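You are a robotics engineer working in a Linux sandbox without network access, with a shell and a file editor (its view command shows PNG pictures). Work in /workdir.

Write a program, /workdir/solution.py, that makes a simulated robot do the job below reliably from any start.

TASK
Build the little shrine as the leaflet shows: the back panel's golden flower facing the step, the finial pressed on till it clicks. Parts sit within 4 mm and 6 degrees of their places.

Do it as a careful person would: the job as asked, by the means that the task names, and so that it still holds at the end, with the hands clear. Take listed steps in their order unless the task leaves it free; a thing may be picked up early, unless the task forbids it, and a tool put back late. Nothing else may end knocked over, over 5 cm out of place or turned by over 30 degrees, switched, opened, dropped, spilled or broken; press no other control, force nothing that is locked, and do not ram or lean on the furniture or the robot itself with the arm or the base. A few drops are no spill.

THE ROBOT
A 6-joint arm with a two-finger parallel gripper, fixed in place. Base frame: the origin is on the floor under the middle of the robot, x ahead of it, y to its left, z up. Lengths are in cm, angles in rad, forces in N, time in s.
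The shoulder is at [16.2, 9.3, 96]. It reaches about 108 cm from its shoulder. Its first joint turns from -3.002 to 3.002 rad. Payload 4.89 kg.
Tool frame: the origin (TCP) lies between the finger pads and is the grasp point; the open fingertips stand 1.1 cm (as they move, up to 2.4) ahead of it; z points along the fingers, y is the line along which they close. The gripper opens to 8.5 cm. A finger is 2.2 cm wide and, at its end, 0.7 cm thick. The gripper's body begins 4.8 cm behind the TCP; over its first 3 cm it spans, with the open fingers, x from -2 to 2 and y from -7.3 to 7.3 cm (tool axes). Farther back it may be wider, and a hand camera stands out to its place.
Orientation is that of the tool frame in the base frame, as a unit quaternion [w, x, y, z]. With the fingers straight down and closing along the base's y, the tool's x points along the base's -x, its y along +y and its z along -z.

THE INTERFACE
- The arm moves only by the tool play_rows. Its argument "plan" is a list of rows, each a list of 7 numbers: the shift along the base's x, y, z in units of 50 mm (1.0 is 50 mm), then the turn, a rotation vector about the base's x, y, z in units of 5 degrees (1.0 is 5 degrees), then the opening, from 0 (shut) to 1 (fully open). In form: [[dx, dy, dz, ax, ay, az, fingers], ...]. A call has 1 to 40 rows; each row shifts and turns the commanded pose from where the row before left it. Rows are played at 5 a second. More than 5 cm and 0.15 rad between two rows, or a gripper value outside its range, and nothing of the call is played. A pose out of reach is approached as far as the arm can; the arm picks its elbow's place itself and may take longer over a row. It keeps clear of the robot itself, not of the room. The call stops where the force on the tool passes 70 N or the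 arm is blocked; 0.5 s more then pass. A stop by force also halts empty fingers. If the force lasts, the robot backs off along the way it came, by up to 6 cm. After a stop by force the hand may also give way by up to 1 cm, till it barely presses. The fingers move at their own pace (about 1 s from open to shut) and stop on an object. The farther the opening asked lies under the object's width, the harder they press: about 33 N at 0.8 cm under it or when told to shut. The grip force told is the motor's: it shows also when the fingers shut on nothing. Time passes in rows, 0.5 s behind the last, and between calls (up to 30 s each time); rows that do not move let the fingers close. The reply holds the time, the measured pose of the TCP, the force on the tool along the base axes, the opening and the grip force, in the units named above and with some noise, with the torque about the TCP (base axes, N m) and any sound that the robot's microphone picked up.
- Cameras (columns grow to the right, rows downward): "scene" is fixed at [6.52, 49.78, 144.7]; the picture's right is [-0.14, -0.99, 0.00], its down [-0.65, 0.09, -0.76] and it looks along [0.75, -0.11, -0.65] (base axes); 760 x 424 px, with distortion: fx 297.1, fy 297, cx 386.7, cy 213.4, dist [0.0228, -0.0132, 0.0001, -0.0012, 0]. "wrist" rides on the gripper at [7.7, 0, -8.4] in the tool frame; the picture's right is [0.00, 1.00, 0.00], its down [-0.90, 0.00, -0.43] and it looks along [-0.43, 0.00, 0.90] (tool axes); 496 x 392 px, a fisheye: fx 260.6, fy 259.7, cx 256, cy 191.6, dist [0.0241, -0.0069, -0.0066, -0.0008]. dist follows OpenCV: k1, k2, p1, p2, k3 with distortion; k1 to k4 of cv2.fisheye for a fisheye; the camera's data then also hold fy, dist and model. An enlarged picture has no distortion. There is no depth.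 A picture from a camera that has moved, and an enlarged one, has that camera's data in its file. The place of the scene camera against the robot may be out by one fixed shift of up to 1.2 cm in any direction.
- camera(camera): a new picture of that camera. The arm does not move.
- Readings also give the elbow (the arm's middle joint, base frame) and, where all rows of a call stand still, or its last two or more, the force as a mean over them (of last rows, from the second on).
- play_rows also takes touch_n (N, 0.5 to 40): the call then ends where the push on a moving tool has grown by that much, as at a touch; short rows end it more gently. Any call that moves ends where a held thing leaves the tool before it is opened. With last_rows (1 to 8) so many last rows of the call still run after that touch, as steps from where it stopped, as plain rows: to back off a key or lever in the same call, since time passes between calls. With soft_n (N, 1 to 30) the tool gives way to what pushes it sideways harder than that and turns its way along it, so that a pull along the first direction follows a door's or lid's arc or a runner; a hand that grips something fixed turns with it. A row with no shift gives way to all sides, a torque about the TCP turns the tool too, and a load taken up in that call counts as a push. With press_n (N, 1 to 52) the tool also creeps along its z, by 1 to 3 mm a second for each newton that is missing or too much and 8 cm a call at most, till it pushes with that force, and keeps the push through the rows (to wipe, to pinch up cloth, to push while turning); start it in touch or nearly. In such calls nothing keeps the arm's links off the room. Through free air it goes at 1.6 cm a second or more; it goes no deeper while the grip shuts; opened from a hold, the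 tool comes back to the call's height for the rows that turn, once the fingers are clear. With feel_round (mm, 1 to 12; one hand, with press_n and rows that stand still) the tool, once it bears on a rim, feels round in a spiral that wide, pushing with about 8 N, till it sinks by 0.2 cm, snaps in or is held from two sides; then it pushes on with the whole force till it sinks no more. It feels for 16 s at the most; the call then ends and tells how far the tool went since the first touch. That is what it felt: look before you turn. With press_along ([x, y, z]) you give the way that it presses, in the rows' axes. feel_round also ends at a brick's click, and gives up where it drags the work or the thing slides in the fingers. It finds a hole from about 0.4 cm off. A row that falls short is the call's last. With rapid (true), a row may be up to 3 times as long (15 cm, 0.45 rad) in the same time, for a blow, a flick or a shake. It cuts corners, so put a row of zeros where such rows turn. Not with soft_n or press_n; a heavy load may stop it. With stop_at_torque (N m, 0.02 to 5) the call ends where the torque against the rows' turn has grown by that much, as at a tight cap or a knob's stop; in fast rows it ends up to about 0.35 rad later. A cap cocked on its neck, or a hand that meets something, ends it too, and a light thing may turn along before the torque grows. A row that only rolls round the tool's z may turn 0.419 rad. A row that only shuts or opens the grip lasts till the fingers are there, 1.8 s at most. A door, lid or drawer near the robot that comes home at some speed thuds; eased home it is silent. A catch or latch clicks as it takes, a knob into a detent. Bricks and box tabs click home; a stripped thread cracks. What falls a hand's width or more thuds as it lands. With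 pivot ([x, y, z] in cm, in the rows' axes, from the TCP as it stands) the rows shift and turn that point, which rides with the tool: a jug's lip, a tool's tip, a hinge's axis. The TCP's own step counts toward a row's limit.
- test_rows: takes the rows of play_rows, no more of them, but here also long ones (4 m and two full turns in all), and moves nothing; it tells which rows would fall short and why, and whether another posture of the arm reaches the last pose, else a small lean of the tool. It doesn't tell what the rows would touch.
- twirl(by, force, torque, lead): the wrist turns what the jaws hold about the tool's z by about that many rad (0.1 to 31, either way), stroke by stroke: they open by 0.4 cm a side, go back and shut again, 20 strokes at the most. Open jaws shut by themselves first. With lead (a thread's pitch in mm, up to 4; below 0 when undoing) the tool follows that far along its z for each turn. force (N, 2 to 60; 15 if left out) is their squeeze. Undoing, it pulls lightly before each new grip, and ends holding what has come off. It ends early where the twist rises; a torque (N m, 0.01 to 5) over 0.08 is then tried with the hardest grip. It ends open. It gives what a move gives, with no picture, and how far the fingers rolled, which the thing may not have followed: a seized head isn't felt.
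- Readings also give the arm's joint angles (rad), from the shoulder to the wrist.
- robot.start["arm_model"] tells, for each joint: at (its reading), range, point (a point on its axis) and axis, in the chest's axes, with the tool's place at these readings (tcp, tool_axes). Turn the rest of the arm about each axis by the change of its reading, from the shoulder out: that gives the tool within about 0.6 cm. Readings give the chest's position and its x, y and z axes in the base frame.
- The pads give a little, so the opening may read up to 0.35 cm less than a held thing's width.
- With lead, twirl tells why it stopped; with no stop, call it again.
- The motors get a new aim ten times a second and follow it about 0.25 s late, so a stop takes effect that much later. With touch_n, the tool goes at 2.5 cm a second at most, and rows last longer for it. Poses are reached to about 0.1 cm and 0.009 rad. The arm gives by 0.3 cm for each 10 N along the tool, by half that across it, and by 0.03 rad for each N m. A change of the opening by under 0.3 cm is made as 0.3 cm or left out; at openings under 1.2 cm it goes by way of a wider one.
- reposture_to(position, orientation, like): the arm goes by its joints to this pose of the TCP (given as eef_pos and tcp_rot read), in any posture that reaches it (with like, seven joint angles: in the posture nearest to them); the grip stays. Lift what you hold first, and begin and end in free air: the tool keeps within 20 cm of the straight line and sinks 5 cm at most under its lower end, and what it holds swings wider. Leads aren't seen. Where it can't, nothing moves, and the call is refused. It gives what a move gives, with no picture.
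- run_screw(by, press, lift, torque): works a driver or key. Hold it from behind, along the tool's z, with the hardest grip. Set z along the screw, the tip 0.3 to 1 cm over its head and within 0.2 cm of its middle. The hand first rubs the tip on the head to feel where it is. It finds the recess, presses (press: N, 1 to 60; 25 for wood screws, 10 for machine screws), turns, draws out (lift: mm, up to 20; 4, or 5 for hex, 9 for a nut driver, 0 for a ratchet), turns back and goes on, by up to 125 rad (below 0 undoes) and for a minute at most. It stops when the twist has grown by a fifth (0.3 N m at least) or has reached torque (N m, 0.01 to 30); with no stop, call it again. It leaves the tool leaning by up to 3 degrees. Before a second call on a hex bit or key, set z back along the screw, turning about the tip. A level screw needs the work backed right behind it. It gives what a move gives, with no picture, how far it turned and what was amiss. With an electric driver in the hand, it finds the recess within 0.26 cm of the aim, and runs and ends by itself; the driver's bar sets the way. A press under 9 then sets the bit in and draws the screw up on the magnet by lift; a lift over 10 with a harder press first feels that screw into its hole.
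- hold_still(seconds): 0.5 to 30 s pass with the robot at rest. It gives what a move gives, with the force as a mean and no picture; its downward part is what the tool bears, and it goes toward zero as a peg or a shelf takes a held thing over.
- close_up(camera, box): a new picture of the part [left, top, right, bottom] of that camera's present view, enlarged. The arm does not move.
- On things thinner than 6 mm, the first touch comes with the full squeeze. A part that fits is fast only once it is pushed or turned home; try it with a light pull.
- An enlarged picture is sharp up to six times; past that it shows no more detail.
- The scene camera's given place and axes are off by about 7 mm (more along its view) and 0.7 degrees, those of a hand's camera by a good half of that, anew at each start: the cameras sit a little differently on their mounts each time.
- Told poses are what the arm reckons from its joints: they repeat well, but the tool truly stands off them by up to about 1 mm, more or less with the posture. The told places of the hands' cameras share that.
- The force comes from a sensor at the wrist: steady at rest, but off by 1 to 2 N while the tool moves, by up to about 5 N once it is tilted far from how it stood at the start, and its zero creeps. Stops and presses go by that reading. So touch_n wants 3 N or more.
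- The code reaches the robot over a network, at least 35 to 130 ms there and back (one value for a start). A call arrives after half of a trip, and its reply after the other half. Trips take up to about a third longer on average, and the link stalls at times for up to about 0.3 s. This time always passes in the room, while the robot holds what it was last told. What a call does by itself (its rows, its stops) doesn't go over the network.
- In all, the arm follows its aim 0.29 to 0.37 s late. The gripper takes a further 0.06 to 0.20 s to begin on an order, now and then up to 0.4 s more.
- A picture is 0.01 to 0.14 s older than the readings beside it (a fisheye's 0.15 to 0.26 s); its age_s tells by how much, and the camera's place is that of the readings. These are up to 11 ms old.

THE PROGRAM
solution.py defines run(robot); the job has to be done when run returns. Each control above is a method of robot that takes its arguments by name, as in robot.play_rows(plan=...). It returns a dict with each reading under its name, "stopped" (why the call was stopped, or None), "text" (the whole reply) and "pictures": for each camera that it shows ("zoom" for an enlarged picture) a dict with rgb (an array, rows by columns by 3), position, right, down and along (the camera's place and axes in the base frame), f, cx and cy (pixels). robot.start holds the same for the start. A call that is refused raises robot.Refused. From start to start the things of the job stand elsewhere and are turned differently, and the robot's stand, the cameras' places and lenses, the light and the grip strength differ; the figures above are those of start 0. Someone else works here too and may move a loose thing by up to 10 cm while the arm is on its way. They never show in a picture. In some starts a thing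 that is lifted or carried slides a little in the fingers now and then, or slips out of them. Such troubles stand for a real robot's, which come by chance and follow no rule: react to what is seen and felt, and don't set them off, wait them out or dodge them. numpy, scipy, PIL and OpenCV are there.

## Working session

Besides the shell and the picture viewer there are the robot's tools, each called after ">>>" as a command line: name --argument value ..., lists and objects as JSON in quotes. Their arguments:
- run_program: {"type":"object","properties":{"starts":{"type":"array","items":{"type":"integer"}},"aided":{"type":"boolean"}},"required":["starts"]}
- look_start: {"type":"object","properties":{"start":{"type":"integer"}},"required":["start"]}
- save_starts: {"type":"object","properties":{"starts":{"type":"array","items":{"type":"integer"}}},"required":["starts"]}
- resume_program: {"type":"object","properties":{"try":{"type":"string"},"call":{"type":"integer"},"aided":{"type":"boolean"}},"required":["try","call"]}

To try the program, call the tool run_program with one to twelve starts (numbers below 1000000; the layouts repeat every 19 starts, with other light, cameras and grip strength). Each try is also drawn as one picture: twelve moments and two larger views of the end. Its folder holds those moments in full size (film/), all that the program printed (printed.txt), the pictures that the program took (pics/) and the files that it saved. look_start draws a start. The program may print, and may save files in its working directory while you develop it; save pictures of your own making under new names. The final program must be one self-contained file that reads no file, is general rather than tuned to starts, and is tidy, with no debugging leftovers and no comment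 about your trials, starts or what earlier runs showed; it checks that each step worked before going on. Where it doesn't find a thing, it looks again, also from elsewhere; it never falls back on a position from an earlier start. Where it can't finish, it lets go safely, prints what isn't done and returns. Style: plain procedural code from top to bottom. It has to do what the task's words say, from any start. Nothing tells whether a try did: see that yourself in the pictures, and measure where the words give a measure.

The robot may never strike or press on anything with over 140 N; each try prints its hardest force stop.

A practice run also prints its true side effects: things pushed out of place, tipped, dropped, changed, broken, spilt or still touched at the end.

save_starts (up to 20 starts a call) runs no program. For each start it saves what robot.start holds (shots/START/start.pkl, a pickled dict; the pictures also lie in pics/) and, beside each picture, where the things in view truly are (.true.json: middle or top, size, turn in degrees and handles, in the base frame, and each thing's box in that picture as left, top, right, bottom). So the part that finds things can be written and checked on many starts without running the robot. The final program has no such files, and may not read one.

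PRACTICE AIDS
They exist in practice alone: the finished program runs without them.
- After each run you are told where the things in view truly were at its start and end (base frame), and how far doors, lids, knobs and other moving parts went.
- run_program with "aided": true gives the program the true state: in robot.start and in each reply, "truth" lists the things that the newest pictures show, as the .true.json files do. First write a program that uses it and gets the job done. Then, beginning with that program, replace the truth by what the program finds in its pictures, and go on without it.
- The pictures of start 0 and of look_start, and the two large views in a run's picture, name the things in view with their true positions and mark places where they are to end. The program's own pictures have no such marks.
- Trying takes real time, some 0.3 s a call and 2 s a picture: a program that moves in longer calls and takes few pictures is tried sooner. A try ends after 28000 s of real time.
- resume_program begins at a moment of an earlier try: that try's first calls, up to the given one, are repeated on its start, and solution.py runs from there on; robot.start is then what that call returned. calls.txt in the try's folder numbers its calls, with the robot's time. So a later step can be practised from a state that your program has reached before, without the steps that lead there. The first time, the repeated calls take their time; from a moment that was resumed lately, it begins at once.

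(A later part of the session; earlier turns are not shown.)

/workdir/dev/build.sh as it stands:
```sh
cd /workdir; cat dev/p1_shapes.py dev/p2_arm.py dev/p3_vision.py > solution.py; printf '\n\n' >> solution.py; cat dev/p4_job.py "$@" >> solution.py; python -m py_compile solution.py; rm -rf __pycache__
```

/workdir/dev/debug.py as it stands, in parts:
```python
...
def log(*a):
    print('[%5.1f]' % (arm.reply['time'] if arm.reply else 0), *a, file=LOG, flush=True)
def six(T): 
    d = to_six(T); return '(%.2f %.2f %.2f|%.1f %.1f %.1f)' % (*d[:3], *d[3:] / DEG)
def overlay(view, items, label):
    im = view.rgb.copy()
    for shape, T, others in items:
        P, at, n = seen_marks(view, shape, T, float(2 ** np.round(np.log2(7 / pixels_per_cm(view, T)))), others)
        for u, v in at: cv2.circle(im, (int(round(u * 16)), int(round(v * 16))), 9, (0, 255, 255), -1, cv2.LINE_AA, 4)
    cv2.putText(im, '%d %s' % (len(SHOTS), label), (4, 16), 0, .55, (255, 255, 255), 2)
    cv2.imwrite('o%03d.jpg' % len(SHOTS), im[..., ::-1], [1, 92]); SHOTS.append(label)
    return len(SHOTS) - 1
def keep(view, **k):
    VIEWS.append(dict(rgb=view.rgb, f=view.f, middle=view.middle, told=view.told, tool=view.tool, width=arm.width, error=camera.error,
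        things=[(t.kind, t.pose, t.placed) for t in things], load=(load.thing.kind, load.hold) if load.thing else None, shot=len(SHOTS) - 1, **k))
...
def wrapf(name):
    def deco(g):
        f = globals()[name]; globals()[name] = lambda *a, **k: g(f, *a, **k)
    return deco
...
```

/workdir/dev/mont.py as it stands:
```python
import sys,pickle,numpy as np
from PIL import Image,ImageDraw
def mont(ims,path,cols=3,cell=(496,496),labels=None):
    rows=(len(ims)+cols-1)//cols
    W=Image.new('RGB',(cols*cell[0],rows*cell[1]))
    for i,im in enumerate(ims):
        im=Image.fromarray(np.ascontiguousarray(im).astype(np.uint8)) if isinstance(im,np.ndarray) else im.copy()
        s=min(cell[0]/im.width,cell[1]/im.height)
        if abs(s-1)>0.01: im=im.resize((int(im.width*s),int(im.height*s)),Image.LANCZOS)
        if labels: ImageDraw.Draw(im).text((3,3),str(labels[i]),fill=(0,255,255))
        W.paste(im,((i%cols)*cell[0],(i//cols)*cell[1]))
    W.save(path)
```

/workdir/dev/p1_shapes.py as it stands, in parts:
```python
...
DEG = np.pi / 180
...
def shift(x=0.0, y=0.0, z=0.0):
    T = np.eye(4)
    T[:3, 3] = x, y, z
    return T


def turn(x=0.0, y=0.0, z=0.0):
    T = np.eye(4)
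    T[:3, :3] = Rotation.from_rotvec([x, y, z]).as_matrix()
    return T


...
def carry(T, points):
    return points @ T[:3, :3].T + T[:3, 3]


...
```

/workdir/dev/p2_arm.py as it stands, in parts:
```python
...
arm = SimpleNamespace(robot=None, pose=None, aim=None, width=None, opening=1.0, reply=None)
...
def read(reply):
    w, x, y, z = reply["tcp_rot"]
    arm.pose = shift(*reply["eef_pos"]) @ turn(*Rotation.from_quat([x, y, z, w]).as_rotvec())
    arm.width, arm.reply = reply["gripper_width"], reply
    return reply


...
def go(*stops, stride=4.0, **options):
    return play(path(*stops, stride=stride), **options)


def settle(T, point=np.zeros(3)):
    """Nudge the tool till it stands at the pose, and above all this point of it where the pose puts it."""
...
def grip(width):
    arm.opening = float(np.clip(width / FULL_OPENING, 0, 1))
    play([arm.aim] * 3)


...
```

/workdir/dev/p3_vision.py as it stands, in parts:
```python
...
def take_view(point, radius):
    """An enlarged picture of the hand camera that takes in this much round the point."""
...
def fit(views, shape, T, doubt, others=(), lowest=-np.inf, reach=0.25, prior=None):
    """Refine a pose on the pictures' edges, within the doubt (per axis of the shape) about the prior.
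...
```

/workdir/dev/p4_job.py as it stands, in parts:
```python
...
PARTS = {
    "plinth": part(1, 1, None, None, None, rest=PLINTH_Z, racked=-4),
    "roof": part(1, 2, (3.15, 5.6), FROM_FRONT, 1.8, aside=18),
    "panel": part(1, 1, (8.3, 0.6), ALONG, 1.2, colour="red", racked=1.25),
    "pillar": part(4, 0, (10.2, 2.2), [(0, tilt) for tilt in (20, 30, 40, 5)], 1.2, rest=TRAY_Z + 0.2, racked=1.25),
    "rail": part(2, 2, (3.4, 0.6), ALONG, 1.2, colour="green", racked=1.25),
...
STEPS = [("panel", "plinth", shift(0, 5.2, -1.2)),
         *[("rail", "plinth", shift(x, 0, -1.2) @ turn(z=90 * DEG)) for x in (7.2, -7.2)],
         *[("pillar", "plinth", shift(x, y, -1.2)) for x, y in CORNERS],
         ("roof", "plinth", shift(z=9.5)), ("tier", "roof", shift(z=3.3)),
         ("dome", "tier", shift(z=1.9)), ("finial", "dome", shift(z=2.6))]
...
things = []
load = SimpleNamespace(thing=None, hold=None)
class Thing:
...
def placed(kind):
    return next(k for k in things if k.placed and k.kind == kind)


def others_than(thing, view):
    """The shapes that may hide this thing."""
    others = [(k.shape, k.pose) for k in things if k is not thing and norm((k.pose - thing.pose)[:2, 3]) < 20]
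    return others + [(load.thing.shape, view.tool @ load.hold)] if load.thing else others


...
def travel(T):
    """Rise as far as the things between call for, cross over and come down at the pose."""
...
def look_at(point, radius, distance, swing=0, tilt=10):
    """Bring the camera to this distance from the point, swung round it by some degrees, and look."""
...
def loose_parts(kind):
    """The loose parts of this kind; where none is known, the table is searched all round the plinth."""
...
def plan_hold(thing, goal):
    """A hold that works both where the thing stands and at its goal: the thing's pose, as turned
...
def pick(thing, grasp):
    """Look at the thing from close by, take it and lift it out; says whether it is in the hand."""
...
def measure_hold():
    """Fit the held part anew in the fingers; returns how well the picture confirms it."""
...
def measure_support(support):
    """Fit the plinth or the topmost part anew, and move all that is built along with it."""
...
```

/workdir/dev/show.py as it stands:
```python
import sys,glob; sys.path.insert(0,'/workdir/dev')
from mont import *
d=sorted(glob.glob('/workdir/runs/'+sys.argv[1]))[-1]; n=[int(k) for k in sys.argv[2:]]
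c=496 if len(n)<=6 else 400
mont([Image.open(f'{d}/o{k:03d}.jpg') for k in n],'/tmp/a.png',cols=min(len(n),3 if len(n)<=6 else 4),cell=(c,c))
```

View /tmp/a.png

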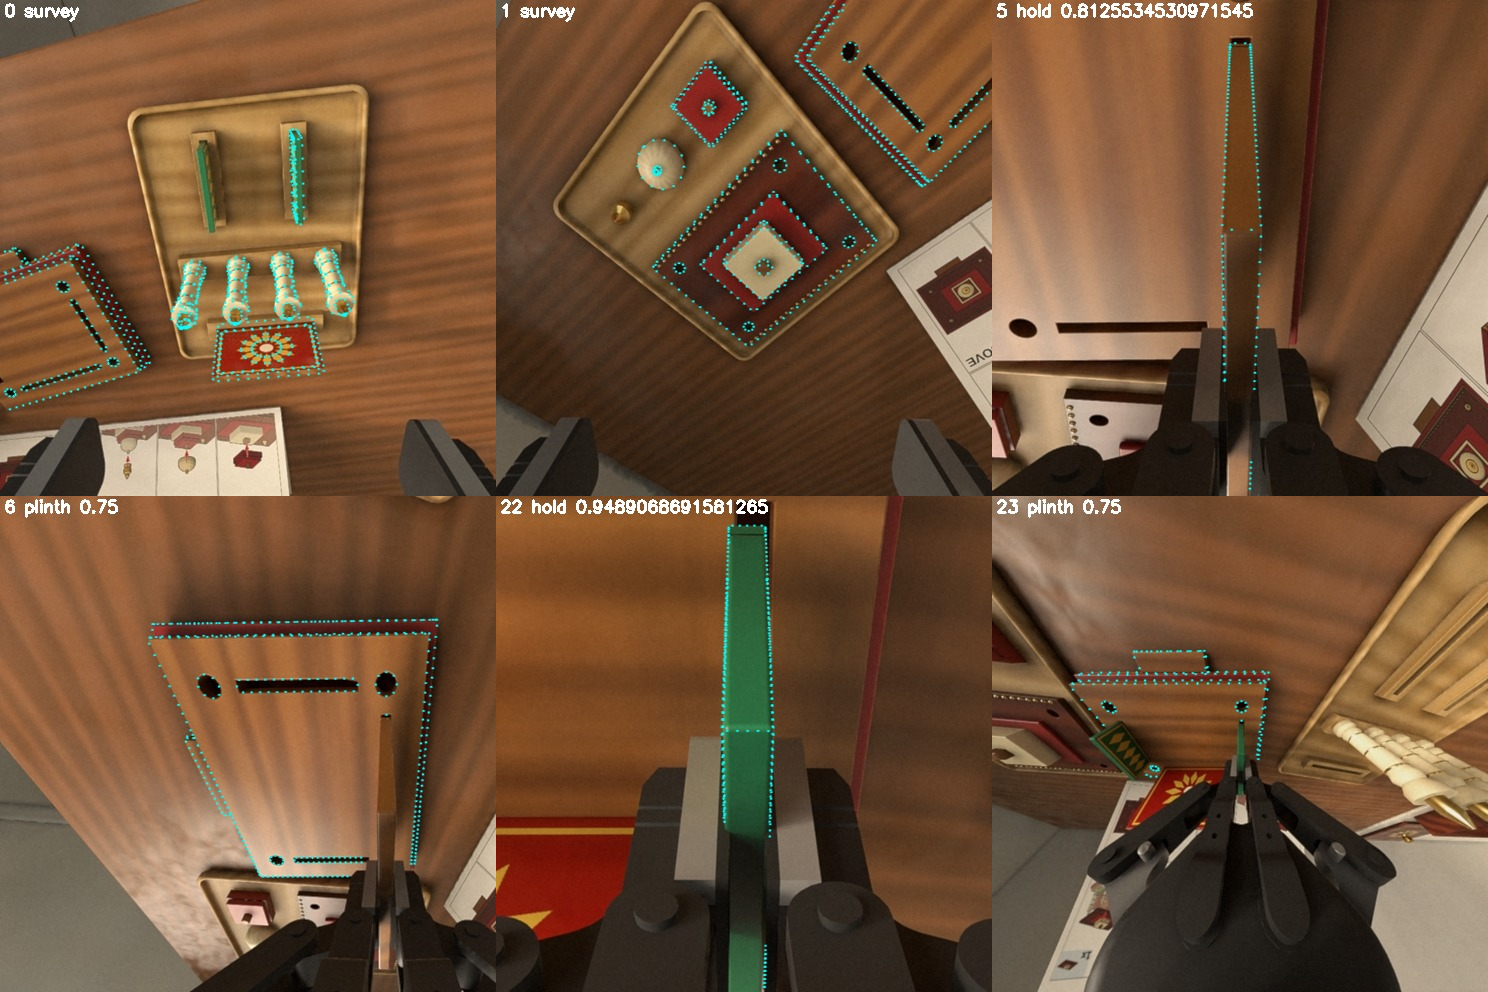

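```bash
cd /workdir; cat >> dev/debug.py <<'E'
NCALL = [0]; CHECK = []
class Counted:
    def __init__(s, r): s.r = r; s.start = r.start; s.Refused = r.Refused
    def __getattr__(s, n):
        def g(**k): NCALL[0] += 1; return getattr(s.r, n)(**k)
        return g
def checkpoint(tag, **k):
    log('CHECK', len(CHECK), tag, 'call', NCALL[0])
    CHECK.append(pickle.dumps(dict(call=NCALL[0], things=[(t.kind, t.pose, t.placed) for t in things], load=(load.thing.kind, load.hold) if load.thing else None,
        cam=vars(camera), aim=arm.aim, pose=arm.pose, width=arm.width, opening=arm.opening, **k)))
    open('check%d.pkl' % (len(CHECK) - 1), 'wb').write(CHECK[-1])
def restore(robot, path):
    c = pickle.load(open('/workdir/runs/' + path, 'rb')); arm.robot = Counted(robot); NCALL[0] = c['call']
    things[:] = [Thing(*t) for t in c['things']]; vars(camera).update(c['cam']); arm.aim, arm.pose, arm.width, arm.opening = c['aim'], c['pose'], c['width'], c['opening']
    arm.reply = dict(time=0)
    if c['load']: load.thing, load.hold = Thing(c['load'][0], np.eye(4)), c['load'][1]
    return c
@wrapf('place')
def _(f, support, seat): checkpoint('place ' + load.thing.kind, seat=seat, support=support.kind); return f(support, seat)
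@wrapf('build')
def _(f, kind, *a): checkpoint('build ' + kind); return f(kind, *a)
@wrapf('run')
def _(f, robot): f(Counted(robot))
E
cat > dev/exp.py <<'E'
@wrapf('place')
def _(f, support, seat):
    spec = PARTS[load.thing.kind]
    def tool_for(h): return shift(z=h) @ support.pose @ seat @ inv(load.hold)
    checkpoint('place ' + load.thing.kind, seat=seat, support=support.kind)
    travel(tool_for(spec.depth + 0.8)); measure_hold(); measure_support(support)
    hx = dict(panel=5.5, rail=3.5, pillar=0)[load.thing.kind]
    def peek(tag):
        v = take_view(carry(arm.pose @ load.hold, np.array([-hx, 0, .5])), 1); T = v.tool @ load.hold
        n = overlay(v, [(load.thing.shape, T, ()), (support.shape, support.pose, others_than(support, v))], tag); keep(v, what='peek', T=T)
        log('  #%d' % n, tag, six(inv(support.pose @ seat) @ T))
    arm.aim = arm.pose; go(tool_for(spec.depth + .2)); settle(tool_for(spec.depth + .2), load.hold[:3, 3]); peek('hover')
    r = read(arm.robot.play_rows(plan=[[0] * 6 + [0]] * 3, press_n=10, press_along=[0, 0, -1], feel_round=3)); arm.aim = arm.pose
    log(r['text']); peek('felt')
    thing, load.thing = load.thing, None
    thing.pose, thing.placed = support.pose @ seat, True
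    things.append(thing); grip(spec.grip[1] + 1.0); go(arm.aim @ shift(z=-6), stride=1.0)
    return True
del STEPS[5:]
E
sh dev/build.sh dev/debug.py dev/exp.py
```

```text
(no output)
```

>>> run_program --starts '[7]'

```text
start 7: the program ran to its end; ended at 251 s after 104 calls; force stops 0; side effects: none; picture: runs/010_start7/film.png
truly, at the start (base frame, cm): shrine plinth middle [76.4, 14.9, 75.5], turned -38.0 degrees; shrine pillar middle [51.3, 37.5, 80.9], turned -52.0 degrees; shrine pillar middle [54.1, 34.0, 80.9], turned -52.0 degrees; shrine pillar middle [56.8, 30.4, 80.9], turned -52.0 degrees; shrine pillar middle [59.6, 26.9, 80.9], turned -52.0 degrees; green side rail middle [46.3, 30.2, 76.9], turned 38.0 degrees; green side rail middle [51.2, 23.8, 76.9], turned 38.0 degrees; painted back panel middle [61.8, 37.1, 79.4], turned -52.0 degrees; shrine roof middle [96.8, 0.8, 76.6], turned -45.0 degrees; square tower tier middle [83.2, -4.0, 75.9], turned -45.0 degrees; ribbed tower dome middle [88.0, -8.8, 76.2], turned -45.0 degrees; small tower finial middle [92.2, -13.0, 76.3], turned -45.0 degrees
truly, at the end (base frame, cm): shrine plinth middle [76.5, 14.9, 75.5], turned -39.0 degrees; shrine pillar middle [91.0, 10.8, 77.2], turned 105.0 degrees; shrine pillar middle [74.8, 24.2, 82.1], turned -49.0 degrees; shrine pillar middle [56.8, 30.4, 80.9], turned -52.0 degrees; shrine pillar middle [59.6, 26.9, 80.9], turned -52.0 degrees; green side rail middle [82.6, 11.0, 78.0], turned 51.0 degrees; green side rail middle [71.5, 20.1, 78.0], turned 51.0 degrees; painted back panel middle [80.4, 19.5, 80.5], turned -39.0 degrees; shrine roof middle [96.8, 0.8, 76.6], turned -45.0 degrees; square tower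 tier middle [83.2, -4.0, 75.9], turned -45.0 degrees; ribbed tower dome middle [88.0, -8.8, 76.2], turned -45.0 degrees; small tower finial middle [92.2, -13.0, 76.3], turned -45.0 degrees; little shrine leaflet middle [92.7, 36.4, 87.3], turned -50.0 degrees; shrine pillar tray middle [54.2, 31.3, 74.9], turned -52.0 degrees; shrine roof tray middle [93.4, -2.6, 74.6], turned -45.0 degrees
```

```bash
cd /workdir; cat $(ls -d runs/* | tail -1)/log.txt | grep -v "^joint\|^elbow\|^chest\|^tcp\|^eef\|^grip\|^time"
```

```text
[ 20.7] calibrate True (76.97 15.58 76.99|-0.1 0.1 -38.2) (-0.26 0.20 -0.35|0.0 0.3 -0.4)
[ 24.2] #0 survey panel(61.8,37.2) pillar(56.8,30.4) pillar(54.0,34.0) pillar(59.5,26.8) pillar(51.2,37.5) rail(46.2,30.1)
[ 32.4] #1 survey panel(61.8,37.2) pillar(56.8,30.4) pillar(54.0,34.0) pillar(59.5,26.8) pillar(51.2,37.5) rail(46.2,30.1) roof(96.8,0.8) tier(83.2,-4.0) dome(87.9,-8.8) finial(92.1,-13.0)
[ 32.4] CHECK 0 build panel call 12
[ 32.4] plan panel yaw -52 lean 15 off 0.0 end -0
[ 38.9]   #2 fit panel q 0.78 (0.09 -0.24 0.14|-0.4 0.1 -0.1)
[ 43.3]    play {'touch_n': 8} True miss (-0.04 -0.02 0.02|-0.2 0.2 -0.1) F [-0.8  0.7  0.5] None [] 
[ 43.3]    settle [ 0.04  0.02 -0.02] [-0.15  0.16 -0.09] 0.0s
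[ 45.2]    grip 0 0.61 40.3 F [-0.1  1.1  0.4]
[ 47.4] CHECK 1 place panel call 18
[ 51.6]   #3 hold 0.84 (0.04 0.04 -0.07|0.2 -0.2 0.8) 0.61
[ 51.6]   #4 fit plinth q 0.75 (-0.07 -0.00 0.05|0.0 0.4 0.0)
[ 54.7]    settle [-0.04 -0.04 -0.06] [ 0.03 -0.2  -0.11] 1.4s
[ 54.7]   #5 hover (-0.04 0.03 1.33|-0.1 -0.2 0.2)
[ 66.3] time: 66.3
contact_force: [-0.2, 1.3, 0.9]
mean force: [-0.77, 0.04, 7.11]
wrist_torque: [-0.12, -0.12, -0.01]
the tool went since the first touch: [0.17, -0.43, 0.04]
stopped in row 3: it sank and bears again, or is held from two sides; the commanded pose is now the measured one
[ 66.3]   #6 felt (0.39 -0.02 -0.36|0.9 0.2 -0.5)
[ 68.0]    grip 1.6 1.6 0.1 F [-0.5  0.9  0.5]
[ 70.4] CHECK 2 build rail call 28
[ 70.4] plan rail yaw 38 lean 15 off 0.0 end -0
[ 75.0]   #7 fit rail q 0.94 (0.02 -0.00 -0.04|0.7 0.2 0.0)
[ 79.5]    play {'touch_n': 8} True miss (-0.03 0.06 0.04|0.1 -0.1 0.2) F [-0.6  0.2  0.4] None [] 
[ 82.3]    settle [-0.03 -0.01 -0.03] [ 0.08 -0.1   0.21] 2.8s
[ 84.2]    grip 0 0.61 40.1 F [0.1 0.  0.2]
[ 86.4] CHECK 3 place rail call 36
[ 97.2]   #8 hold 0.93 (0.12 -0.03 0.10|0.0 -1.4 0.2) 0.61
[ 97.2]   #9 fit plinth q 0.81 (0.22 -0.09 -0.06|-0.2 -0.2 -1.0)
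[ 98.9]    settle [-0.05 -0.02  0.02] [-0.06  0.01  0.01] 0.0s
[ 98.9]   #10 hover (-0.07 0.01 1.44|0.1 0.1 0.1)
[105.1] time: 105.1
contact_force: [-0.1, 0.9, 1.7]
mean force: [-0.99, 0.26, 6.65]
wrist_torque: [0.04, 0.02, -0.02]
the tool went since the first touch: [-0.01, 0.06, -1.31]
stopped in row 3: it sank and bears again, or is held from two sides; the commanded pose is now the measured one
[105.1]   #11 felt (0.11 0.06 -0.16|-0.2 -1.5 0.5)
[107.0]    grip 1.6 1.6 0.0 F [-0.3  0.   0.1]
[109.4] CHECK 4 build rail call 46
[113.0] #12 survey roof(96.8,0.8) tier(83.2,-4.0) dome(87.9,-8.8) finial(92.1,-13.0) pillar(59.5,26.8) pillar(54.0,33.9) pillar(56.7,30.4) pillar(51.2,37.5) rail(51.1,23.7)
[113.0] plan rail yaw 37 lean 15 off 0.0 end -0
[116.8]   #13 fit rail q 0.93 (0.00 0.05 0.00|0.3 0.1 0.6)
[121.2]    play {'touch_n': 8} True miss (-0.07 -0.02 0.05|-0.1 -0.0 -0.2) F [-0.3  0.   0.4] None [] 
[125.4]    settle [-0.03 -0.05  0.  ] [-0.11 -0.   -0.16] 4.2s
[127.3]    grip 0 0.61 40.7 F [-0.3  0.   0.1]
[129.5] CHECK 5 place rail call 57
[138.1]   #14 hold 0.92 (0.11 -0.04 0.07|0.2 -1.3 0.3) 0.61
[138.1]   #15 fit plinth q 0.76 (0.02 0.03 0.02|0.3 0.2 0.1)
[139.8]    settle [-0.01  0.    0.02] [ 0.11 -0.2   0.11] 0.0s
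[139.8]   #16 hover (-0.00 -0.02 1.40|-0.2 -0.1 -0.1)
[146.0] time: 146.0
contact_force: [0.2, 0.8, 0.8]
mean force: [-0.84, 0.28, 6.49]
wrist_torque: [0.01, -0.02, 0.02]
the tool went since the first touch: [-0.02, 0.08, -1.35]
stopped in row 3: it sank and bears again, or is held from two sides; the commanded pose is now the measured one
[146.0]   #17 felt (0.16 0.07 -0.24|-0.1 -1.3 -0.4)
[147.9]    grip 1.6 1.6 0.0 F [-0.3  0.   0.2]
[150.3] CHECK 6 build pillar call 66
[150.3] plan pillar yaw -39 lean 20 off 0.0 end -0
[154.7]   #18 fit pillar q 0.71 (0.14 0.03 -0.04|0.1 -0.3 -0.1)
[159.1]    play {'touch_n': 8} True miss (0.08 0.00 0.05|0.1 -0.1 0.1) F [-1.   1.3  0.9] None [] 
[163.3]    settle [0.02 0.05 0.02] [ 0.05 -0.07  0.04] 4.2s
[165.2]    grip 0 2.18 41.3 F [-1.   1.1  0.7]
[167.4] CHECK 7 place pillar call 75
[176.1]   #19 hold 0.63 (0.01 0.08 0.02|0.6 -0.1 -0.0) 2.18
[176.1]   #20 fit plinth q 0.79 (-0.12 0.02 -0.08|-0.6 -0.8 0.1)
[183.3]    settle [-0.03  0.04  0.06] [ 0.03 -0.07 -0.29] 5.5s
[183.3]   #21 hover (-0.06 -0.05 1.44|-0.1 0.0 0.2)
[201.1] time: 201.1
contact_force: [0.0, 2.8, 7.6]
mean force: [-0.67, 1.1, 8.06]
wrist_torque: [-0.01, -0.24, -0.01]
the tool went since the first touch: [0.28, -0.15, -0.25]
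[201.1]   #22 felt (0.31 0.09 0.99|0.3 -0.1 -0.5)
[203.4]    grip 3.2 3.2 0.1 F [-1.2  1.3  0.4]
[205.8]    play {} False miss (0.24 -0.08 0.41|0.2 0.1 -0.9) F [-0.7  0.9  0.2] None [] 
[205.8] CHECK 8 build pillar call 88
[205.8] plan pillar yaw -39 lean 20 off 0.0 end -0
[209.0]   #23 fit pillar q 0.70 (0.12 0.02 -0.05|-0.1 -0.3 0.5)
[213.4]    play {'touch_n': 8} True miss (0.01 0.03 0.03|-0.2 0.0 0.0) F [-0.9  1.3  0.8] None [] 
[213.4]    settle [-0.01 -0.03 -0.03] [-0.23  0.    0.02] 0.0s
[215.2]    grip 0 2.18 41.8 F [-1.2  1.2  0.8]
[217.4] CHECK 9 place pillar call 94
[224.8]   #24 hold 0.68 (0.02 -0.08 0.02|0.0 0.1 -0.0) 2.18
[224.8]   #25 fit plinth q 0.81 (0.05 0.01 -0.01|0.0 0.5 -0.4)
[227.9]    settle [-0.01 -0.02 -0.06] [-0.11 -0.11 -0.23] 1.4s
[227.9]   #26 hover (-0.02 -0.01 1.34|0.0 0.0 0.4)
[246.2] time: 246.2
contact_force: [-3.4, 0.3, 8.6]
mean force: [-1.16, 0.59, 7.86]
wrist_torque: [-0.18, 0.04, 0.02]
the tool went since the first touch: [0.24, 0.06, -0.16]
[246.2]   #27 felt (0.10 0.18 -0.04|-0.1 0.2 -0.5)
[248.5]    grip 3.2 3.2 0.1 F [-0.9  0.9  0.6]
[250.9] end 16.847528075
```

```bash
cd /workdir; python dev/show.py '010*' 5 6 10 11 16 17 18 19 21 22 26 27
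```

```text
(no output)
```

View /tmp/a.png

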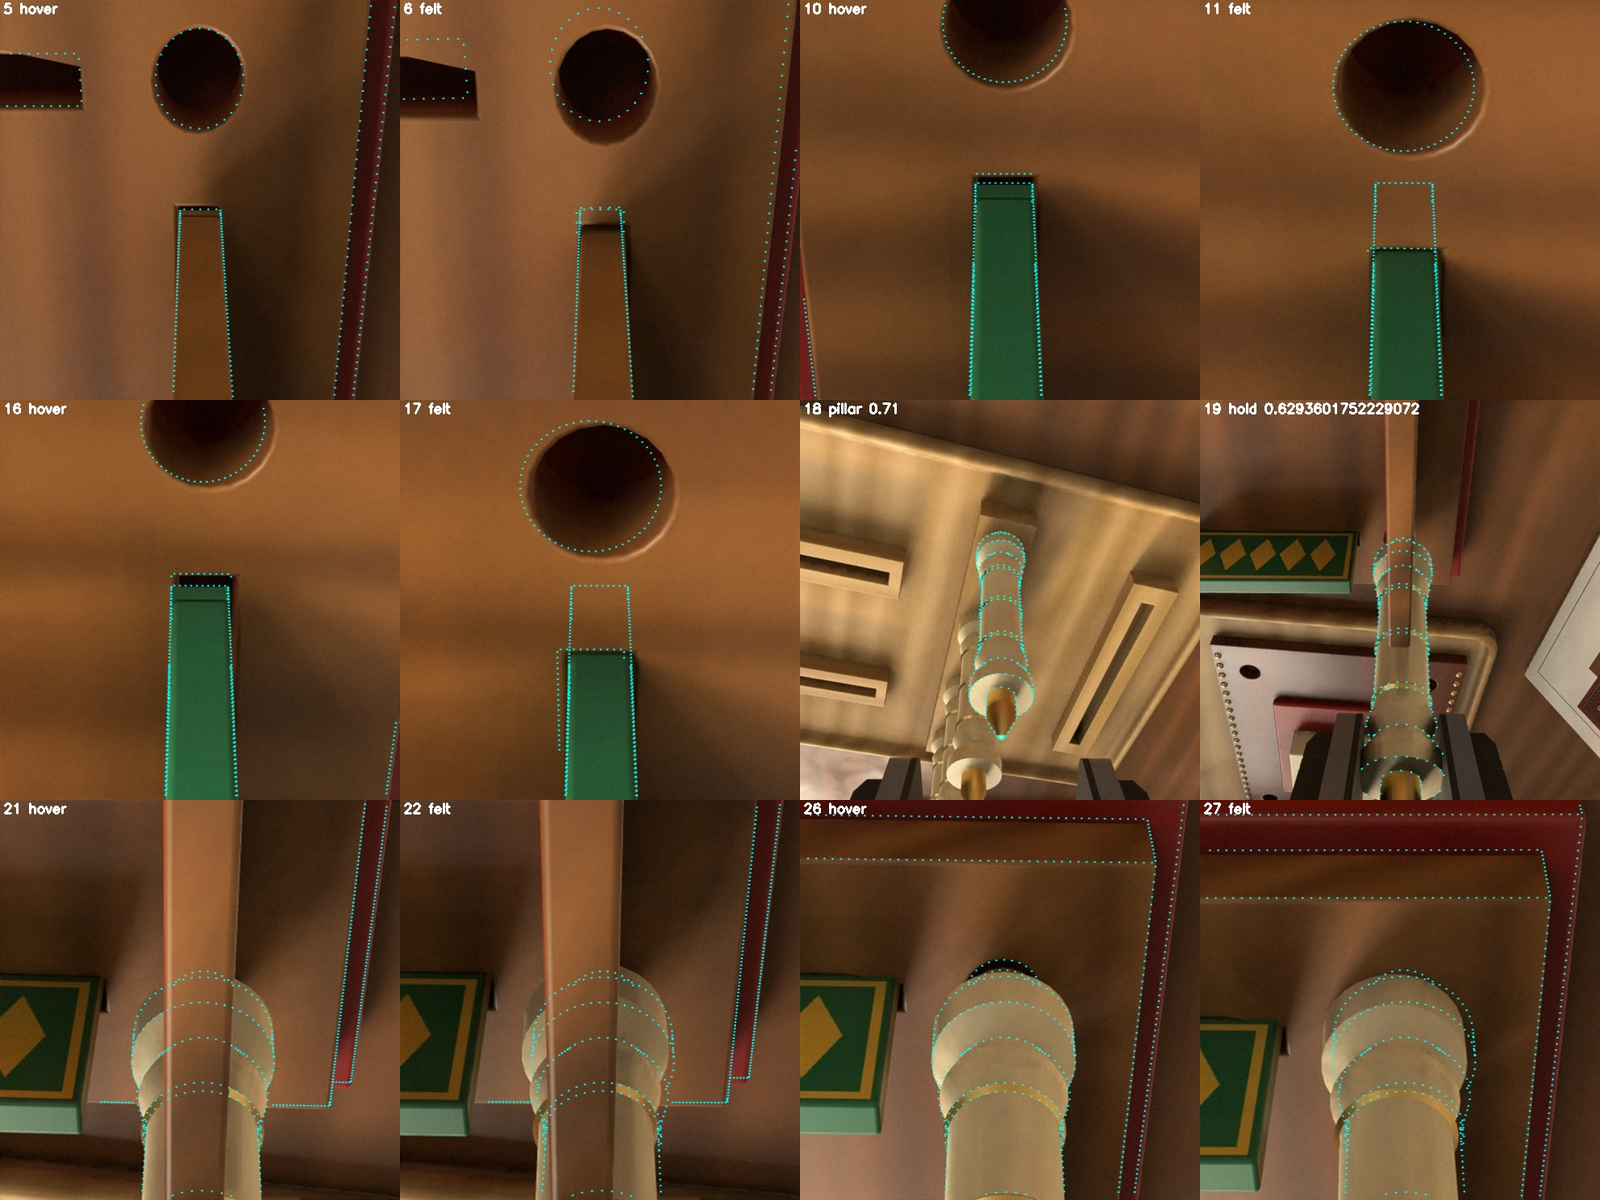

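```bash
cd /workdir; cat > dev/exp.py <<'E'
def run(robot):
    c = restore(robot, '010_start7/check3.pkl'); seat = c['seat']; support = placed('plinth'); spec = PARTS[load.thing.kind]
    def tool_for(h): return shift(z=h) @ support.pose @ seat @ inv(load.hold)
    travel(tool_for(spec.depth + 0.8)); measure_hold(); measure_support(support)
    hole = carry(support.pose, np.array([7.2, -5.2, 0]))
    S = dict(rings=[(7.2, -5.2, 0, .61)])
    for r in (1, 3, 5, 8, 14, 1):
        v = take_view(hole, r); T, q = fit([v], S, support.pose, [1, 1, 1e-4, 1e-5, 1e-5, 1e-5], reach=.25); keep(v, what='z', T=T)
        log('zoom', r, 'f %.0f' % v.f, (inv(support.pose) @ T)[:2, 3].round(3).tolist(), 'q %.2f' % q)
    def sight():
        v = take_view(carry(arm.pose @ load.hold, np.array([-4, 0, 0])), 2.5)
        support.pose, q = fit([v], support.shape, support.pose, [.3, .3, 1e-3, 1e-4, 1e-4, 1e-4], others_than(support, v), reach=.2)
        T, q2 = fit([v], load.thing.shape, v.tool @ load.hold, [.1, .1, 1e-3, .002, 1e-4, 1e-4], reach=.15); load.hold = inv(v.tool) @ T
        n = overlay(v, [(load.thing.shape, T, ()), (support.shape, support.pose, others_than(support, v))], 'sight'); keep(v, what='peek', T=T)
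        return '#%d ' % n + six(inv(support.pose @ seat) @ T)
    for dx, dy in [(0, 0), (0, .1), (0, -.1), (0, .2), (0, -.2), (.1, 0), (-.1, 0), (.2, 0), (-.2, 0), (.3, 0), (-.3, 0)]:
        go(tool_for(1.5)); sight()
        T = support.pose @ seat @ shift(dx, dy, 1.5) @ inv(load.hold)
        go(T); settle(T, load.hold[:3, 3]); s = sight(); P = arm.pose @ load.hold
        r = read(arm.robot.play_rows(plan=[[0] * 6 + [0]] * 10, press_n=10, press_along=[0, 0, -1])); arm.aim = arm.pose
        log('TRY', dx, dy, s, '->', six(inv(support.pose @ seat) @ arm.pose @ load.hold), np.array(r['contact_force']), np.array(r['wrist_torque']))
        go(shift(z=P[2, 3] - (arm.pose @ load.hold)[2, 3]) @ arm.aim, stride=.5)
    pickle.dump(VIEWS, open('views.pkl', 'wb'))
E
sh dev/build.sh dev/debug.py dev/exp.py
```

```text
(no output)
```

>>> resume_program --try "010_start7" --call 36

```text
start 7: the program ran to its end; ended at 204 s after 92 calls; force stops 0; side effects: shrine rail is still touched; picture: runs/011_start7/film.png
truly, at the start (base frame, cm): shrine plinth middle [76.4, 14.9, 75.5], turned -38.0 degrees; shrine pillar middle [51.3, 37.5, 80.9], turned -52.0 degrees; shrine pillar middle [54.1, 34.0, 80.9], turned -52.0 degrees; shrine pillar middle [56.8, 30.4, 80.9], turned -52.0 degrees; shrine pillar middle [59.6, 26.9, 80.9], turned -52.0 degrees; green side rail middle [46.3, 30.2, 76.9], turned 38.0 degrees; green side rail middle [51.2, 23.8, 76.9], turned 38.0 degrees; painted back panel middle [61.8, 37.1, 79.4], turned -52.0 degrees; shrine roof middle [96.8, 0.8, 76.6], turned -45.0 degrees; square tower tier middle [83.2, -4.0, 75.9], turned -45.0 degrees; ribbed tower dome middle [88.0, -8.8, 76.2], turned -45.0 degrees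; small tower finial middle [92.2, -13.0, 76.3], turned -45.0 degrees
truly, at the end (base frame, cm): shrine plinth middle [76.6, 14.7, 75.5], turned -40.0 degrees; shrine pillar middle [51.3, 37.5, 80.9], turned -52.0 degrees; shrine pillar middle [54.0, 34.0, 80.9], turned -52.0 degrees; shrine pillar middle [56.8, 30.4, 80.9], turned -52.0 degrees; shrine pillar middle [59.6, 26.9, 80.9], turned -52.0 degrees; green side rail middle [82.4, 10.5, 79.4], turned 50.0 degrees; green side rail middle [51.2, 23.8, 76.9], turned 38.0 degrees; painted back panel middle [80.5, 19.4, 80.5], turned -40.0 degrees; shrine roof middle [96.8, 0.8, 76.6], turned -45.0 degrees; square tower tier middle [83.2, -4.0, 75.9], turned -45.0 degrees; ribbed tower dome middle [88.0, -8.8, 76.2], turned -45.0 degrees; small tower finial middle [92.2, -13.0, 76.3], turned -45.0 degrees; shrine roof tray middle [93.4, -2.6, 74.6], turned -45.0 degrees; little shrine leaflet middle [92.7, 36.4, 87.3], turned -50.0 degrees; shrine pillar tray middle [54.2, 31.3, 74.9], turned -52.0 degrees
```

```bash
cd /workdir; cat $(ls -d runs/* | tail -1)/log.txt | grep -v settle
```

```text
[ 97.3]   #0 hold 0.93 (0.12 -0.02 0.10|0.0 -1.4 0.2) 0.61
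[ 97.3]   #1 fit plinth q 0.81 (0.23 -0.09 -0.06|-0.2 -0.3 -1.0)
[ 97.3] zoom 1 f 1374 [-0.063, 0.04] q 0.64
[ 97.3] zoom 3 f 924 [-0.056, 0.038] q 0.68
[ 97.3] zoom 5 f 527 [-0.038, 0.032] q 0.64
[ 97.3] zoom 8 f 318 [-0.025, 0.031] q 0.71
[ 97.3] zoom 14 f 195 [-0.021, 0.028] q 0.60
[ 97.3] zoom 1 f 1374 [-0.063, 0.035] q 0.62
[104.4] TRY 0 0 #3 (0.02 0.01 1.52|-0.0 -0.0 -0.1) -> (0.08 -0.00 -0.10|0.1 -0.6 0.1) [-3.3  0.1  9.5] [ 0.31 -0.07  0.09]
[106.3]    play {} False miss (0.10 -0.00 0.46|-0.1 0.6 0.1) F [-0.3  0.  -0.1] None [] 
[117.8] TRY 0 0.1 #5 (-0.05 0.04 1.51|0.2 0.1 0.1) -> (0.06 -0.00 1.01|0.2 0.4 0.0) [-1.4  1.1 10. ] [-0.24  0.2  -0.05]
[119.4]    play {} False miss (0.23 0.02 0.45|0.2 -0.4 -0.3) F [-0.1  0.2  0.6] None [] 
[125.3] TRY 0 -0.1 #7 (0.02 -0.08 1.55|0.0 -0.1 0.3) -> (0.04 0.01 0.99|0.3 0.1 -0.1) [-0.9  2.9  8.3] [-0.1   0.19  0.04]
[126.9]    play {} False miss (0.19 -0.02 0.47|-0.2 0.1 -0.1) F [-3.1  0.5 -0.4] None [] 
[138.4] TRY 0 0.2 #9 (-0.02 0.20 1.56|-0.0 -0.0 0.0) -> (0.03 0.17 1.39|0.1 -0.7 0.0) [-2.7  0.3  9.5] [ 0.35 -0.1   0.08]
[142.7]    play {} False miss (0.13 0.11 0.60|-0.4 0.8 -0.0) F [-2.6  0.9  1.8] None [] 
[149.8] TRY 0 -0.2 #11 (0.04 -0.11 1.55|-0.3 -0.1 -0.1) -> (0.07 -0.00 0.92|-0.2 0.1 -0.0) [-1.1  3.1 10.8] [-0.05  0.26  0.  ]
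[151.4]    play {} False miss (0.18 -0.01 0.54|-0.1 -0.1 0.1) F [-2.5  1.2 -0.4] None [] 
[158.8] TRY 0.1 0 #13 (0.08 -0.03 1.48|-0.3 -0.0 -0.1) -> (0.15 -0.05 0.76|-0.3 0.3 -0.1) [-1.7  1.  10.3] [-0.18  0.22 -0.02]
[160.4]    play {} False miss (0.18 0.02 0.41|-0.2 -0.4 0.1) F [-0.2 -0.1 -0.2] None [] 
[166.3] TRY -0.1 0 #15 (-0.11 0.02 1.49|-0.1 -0.0 -0.1) -> (-0.05 0.00 0.70|-0.2 0.3 -0.2) [-1.   0.8  9.2] [-0.2   0.18 -0.04]
[167.9]    play {} False miss (0.11 0.02 0.47|0.0 0.0 -0.0) F [-0.4  0.1 -0.1] None [] 
[175.2] TRY 0.2 0 #17 (0.24 -0.05 1.52|0.0 -0.1 0.4) -> (0.31 0.03 0.60|0.1 0.0 0.3) [-1.4  2.8  9.6] [-0.12  0.22 -0.06]
[176.8]    play {} False miss (0.21 -0.02 0.55|0.2 -0.5 -0.1) F [-0.3 -0.2 -0.2] None [] 
[184.1] TRY -0.2 0 #19 (-0.23 0.02 1.50|0.0 0.2 -0.2) -> (-0.17 -0.00 0.55|-0.1 0.4 -0.2) [-0.2  1.2  9.6] [-0.16  0.22 -0.02]
[185.7]    play {} False miss (0.19 0.00 0.40|-0.4 -0.3 0.1) F [-0.2  0.3  0. ] None [] 
[194.3] TRY 0.3 0 #21 (0.25 -0.02 1.54|0.2 0.1 -0.2) -> (0.29 0.00 0.40|0.1 0.6 -0.2) [-2.1  0.5  9.9] [-0.16  0.23  0.  ]
[196.1]    play {} False miss (0.12 0.01 0.48|-0.0 0.0 -0.0) F [-0.5 -0.4 -0.2] None [] 
[202.1] TRY -0.3 0 #23 (-0.27 -0.05 1.45|-0.2 -0.1 -0.1) -> (-0.20 -0.06 0.47|-0.2 0.1 -0.1) [-1.6  1.1 10. ] [-0.16  0.2   0.01]
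[203.8]    play {} False miss (0.15 -0.00 0.41|-0.3 -0.4 0.1) F [-0.2 -0.2 -0.5] None [] 
```

```bash
cd /workdir; python dev/show.py '011*' 3 4 5 6 7 8 10 14 22 23; python - <<'E'
from PIL import Image
import glob
f=sorted(glob.glob('/workdir/runs/011_start7/film/*')); print(f[-3:])
E
```

```text
['/workdir/runs/011_start7/film/09_160s.png', '/workdir/runs/011_start7/film/10_189s.png', '/workdir/runs/011_start7/film/11_204s.png']
```

View /tmp/a.png

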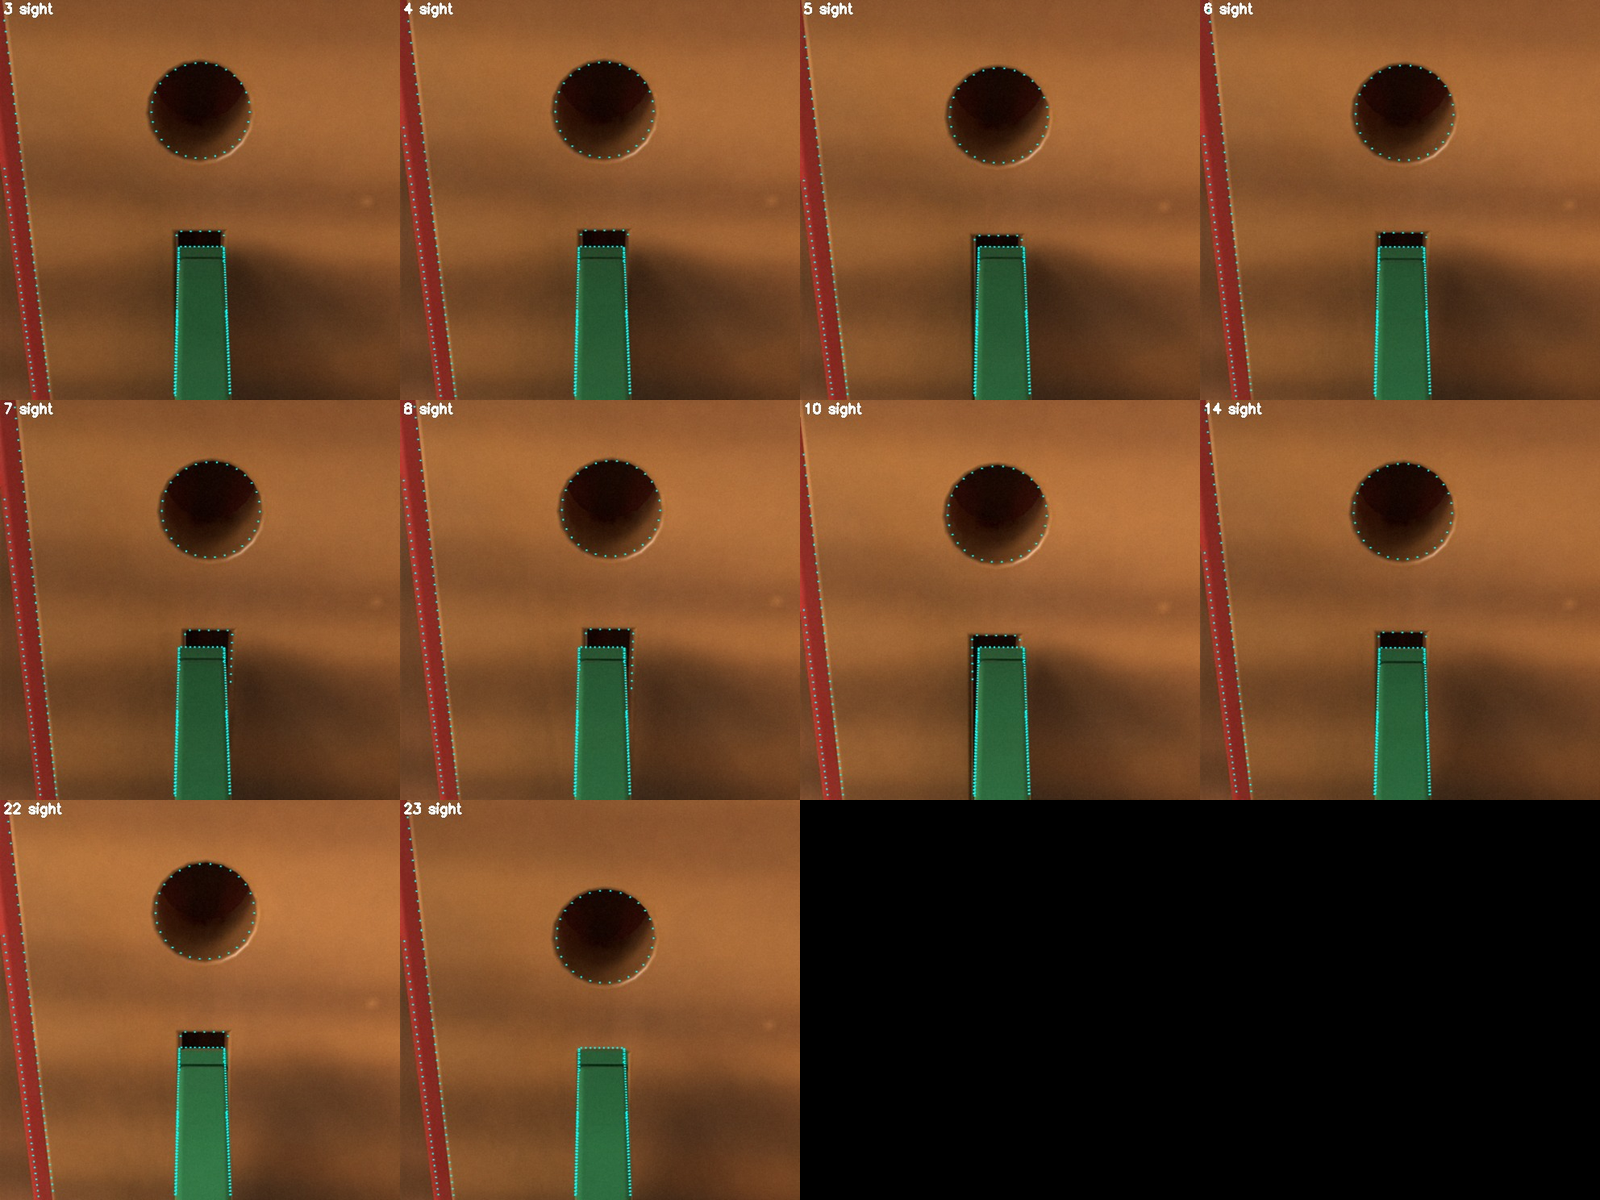

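```bash
cd /workdir; cat > dev/exp.py <<'E'
def run(robot):
    c = restore(robot, '010_start7/check3.pkl'); P = placed('plinth').pose
    def drop(goal, w):
        travel(goal @ inv(load.hold)); load.thing = None; grip(w + 3); go(shift(z=10) @ arm.aim)
    def shots(p, r, tag):
        v = look_at(p, r, 24, -40, -10); overlay(v, [], tag); keep(v, what=tag)
    drop(P @ shift(0, 0.5, .3) @ turn(z=0) @ turn(x=35 * DEG), .6)
    shots(carry(P, np.array([0, -2, .3])), 5.5, 'rail')
    t = sorted(loose_parts('pillar'), key=lambda k: (inv(P) @ k.pose)[0, 3])[0]
    t.pose, grasp, end = plan_hold(t, P @ shift(-7.2, -5.2, 0)); pick(t, grasp)
    drop(P @ shift(6, -13, -2.3) @ turn(y=-50 * DEG), 2.2)
    shots(carry(P, np.array([1, -13, -2])), 9, 'pillar')
    for dx in (3, 6, 9): v = take_view(carry(P, np.array([dx, -13, -2])), 3.5); overlay(v, [], 'p'); keep(v, what='p')
    pickle.dump(VIEWS, open('views.pkl', 'wb'))
E
sh dev/build.sh dev/debug.py dev/exp.py
```

```text
(no output)
```

>>> resume_program --try "010_start7" --call 36

```text
start 7: the program ran to its end; ended at 128 s after 20 calls; force stops 0; side effects: none; picture: runs/012_start7/film.png
truly, at the start (base frame, cm): shrine plinth middle [76.4, 14.9, 75.5], turned -38.0 degrees; shrine pillar middle [51.3, 37.5, 80.9], turned -52.0 degrees; shrine pillar middle [54.1, 34.0, 80.9], turned -52.0 degrees; shrine pillar middle [56.8, 30.4, 80.9], turned -52.0 degrees; shrine pillar middle [59.6, 26.9, 80.9], turned -52.0 degrees; green side rail middle [46.3, 30.2, 76.9], turned 38.0 degrees; green side rail middle [51.2, 23.8, 76.9], turned 38.0 degrees; painted back panel middle [61.8, 37.1, 79.4], turned -52.0 degrees; shrine roof middle [96.8, 0.8, 76.6], turned -45.0 degrees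; square tower tier middle [83.2, -4.0, 75.9], turned -45.0 degrees; ribbed tower dome middle [88.0, -8.8, 76.2], turned -45.0 degrees; small tower finial middle [92.2, -13.0, 76.3], turned -45.0 degrees
truly, at the end (base frame, cm): shrine plinth middle [76.5, 14.8, 75.5], turned -39.0 degrees; shrine pillar middle [69.1, 5.2, 75.1], turned -128.0 degrees; shrine pillar middle [54.0, 34.0, 80.9], turned -52.0 degrees; shrine pillar middle [56.8, 30.4, 80.9], turned -52.0 degrees; shrine pillar middle [59.6, 26.9, 80.9], turned -52.0 degrees; green side rail middle [75.9, 14.4, 77.3], turned -38.0 degrees; green side rail middle [51.2, 23.8, 76.9], turned 38.0 degrees; painted back panel middle [80.4, 19.5, 80.5], turned -39.0 degrees; shrine roof middle [96.8, 0.8, 76.6], turned -45.0 degrees; square tower tier middle [83.2, -4.0, 75.9], turned -45.0 degrees; ribbed tower dome middle [88.0, -8.8, 76.2], turned -45.0 degrees; small tower finial middle [92.2, -13.0, 76.3], turned -45.0 degrees; shrine roof tray middle [93.4, -2.6, 74.6], turned -45.0 degrees; shrine pillar tray middle [54.2, 31.3, 74.9], turned -52.0 degrees; little shrine leaflet middle [92.7, 36.4, 87.3], turned -50.0 degrees
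```

```bash
cd /workdir; python dev/show.py '012*' 0 2 3 4 5
```

```text
(no output)
```

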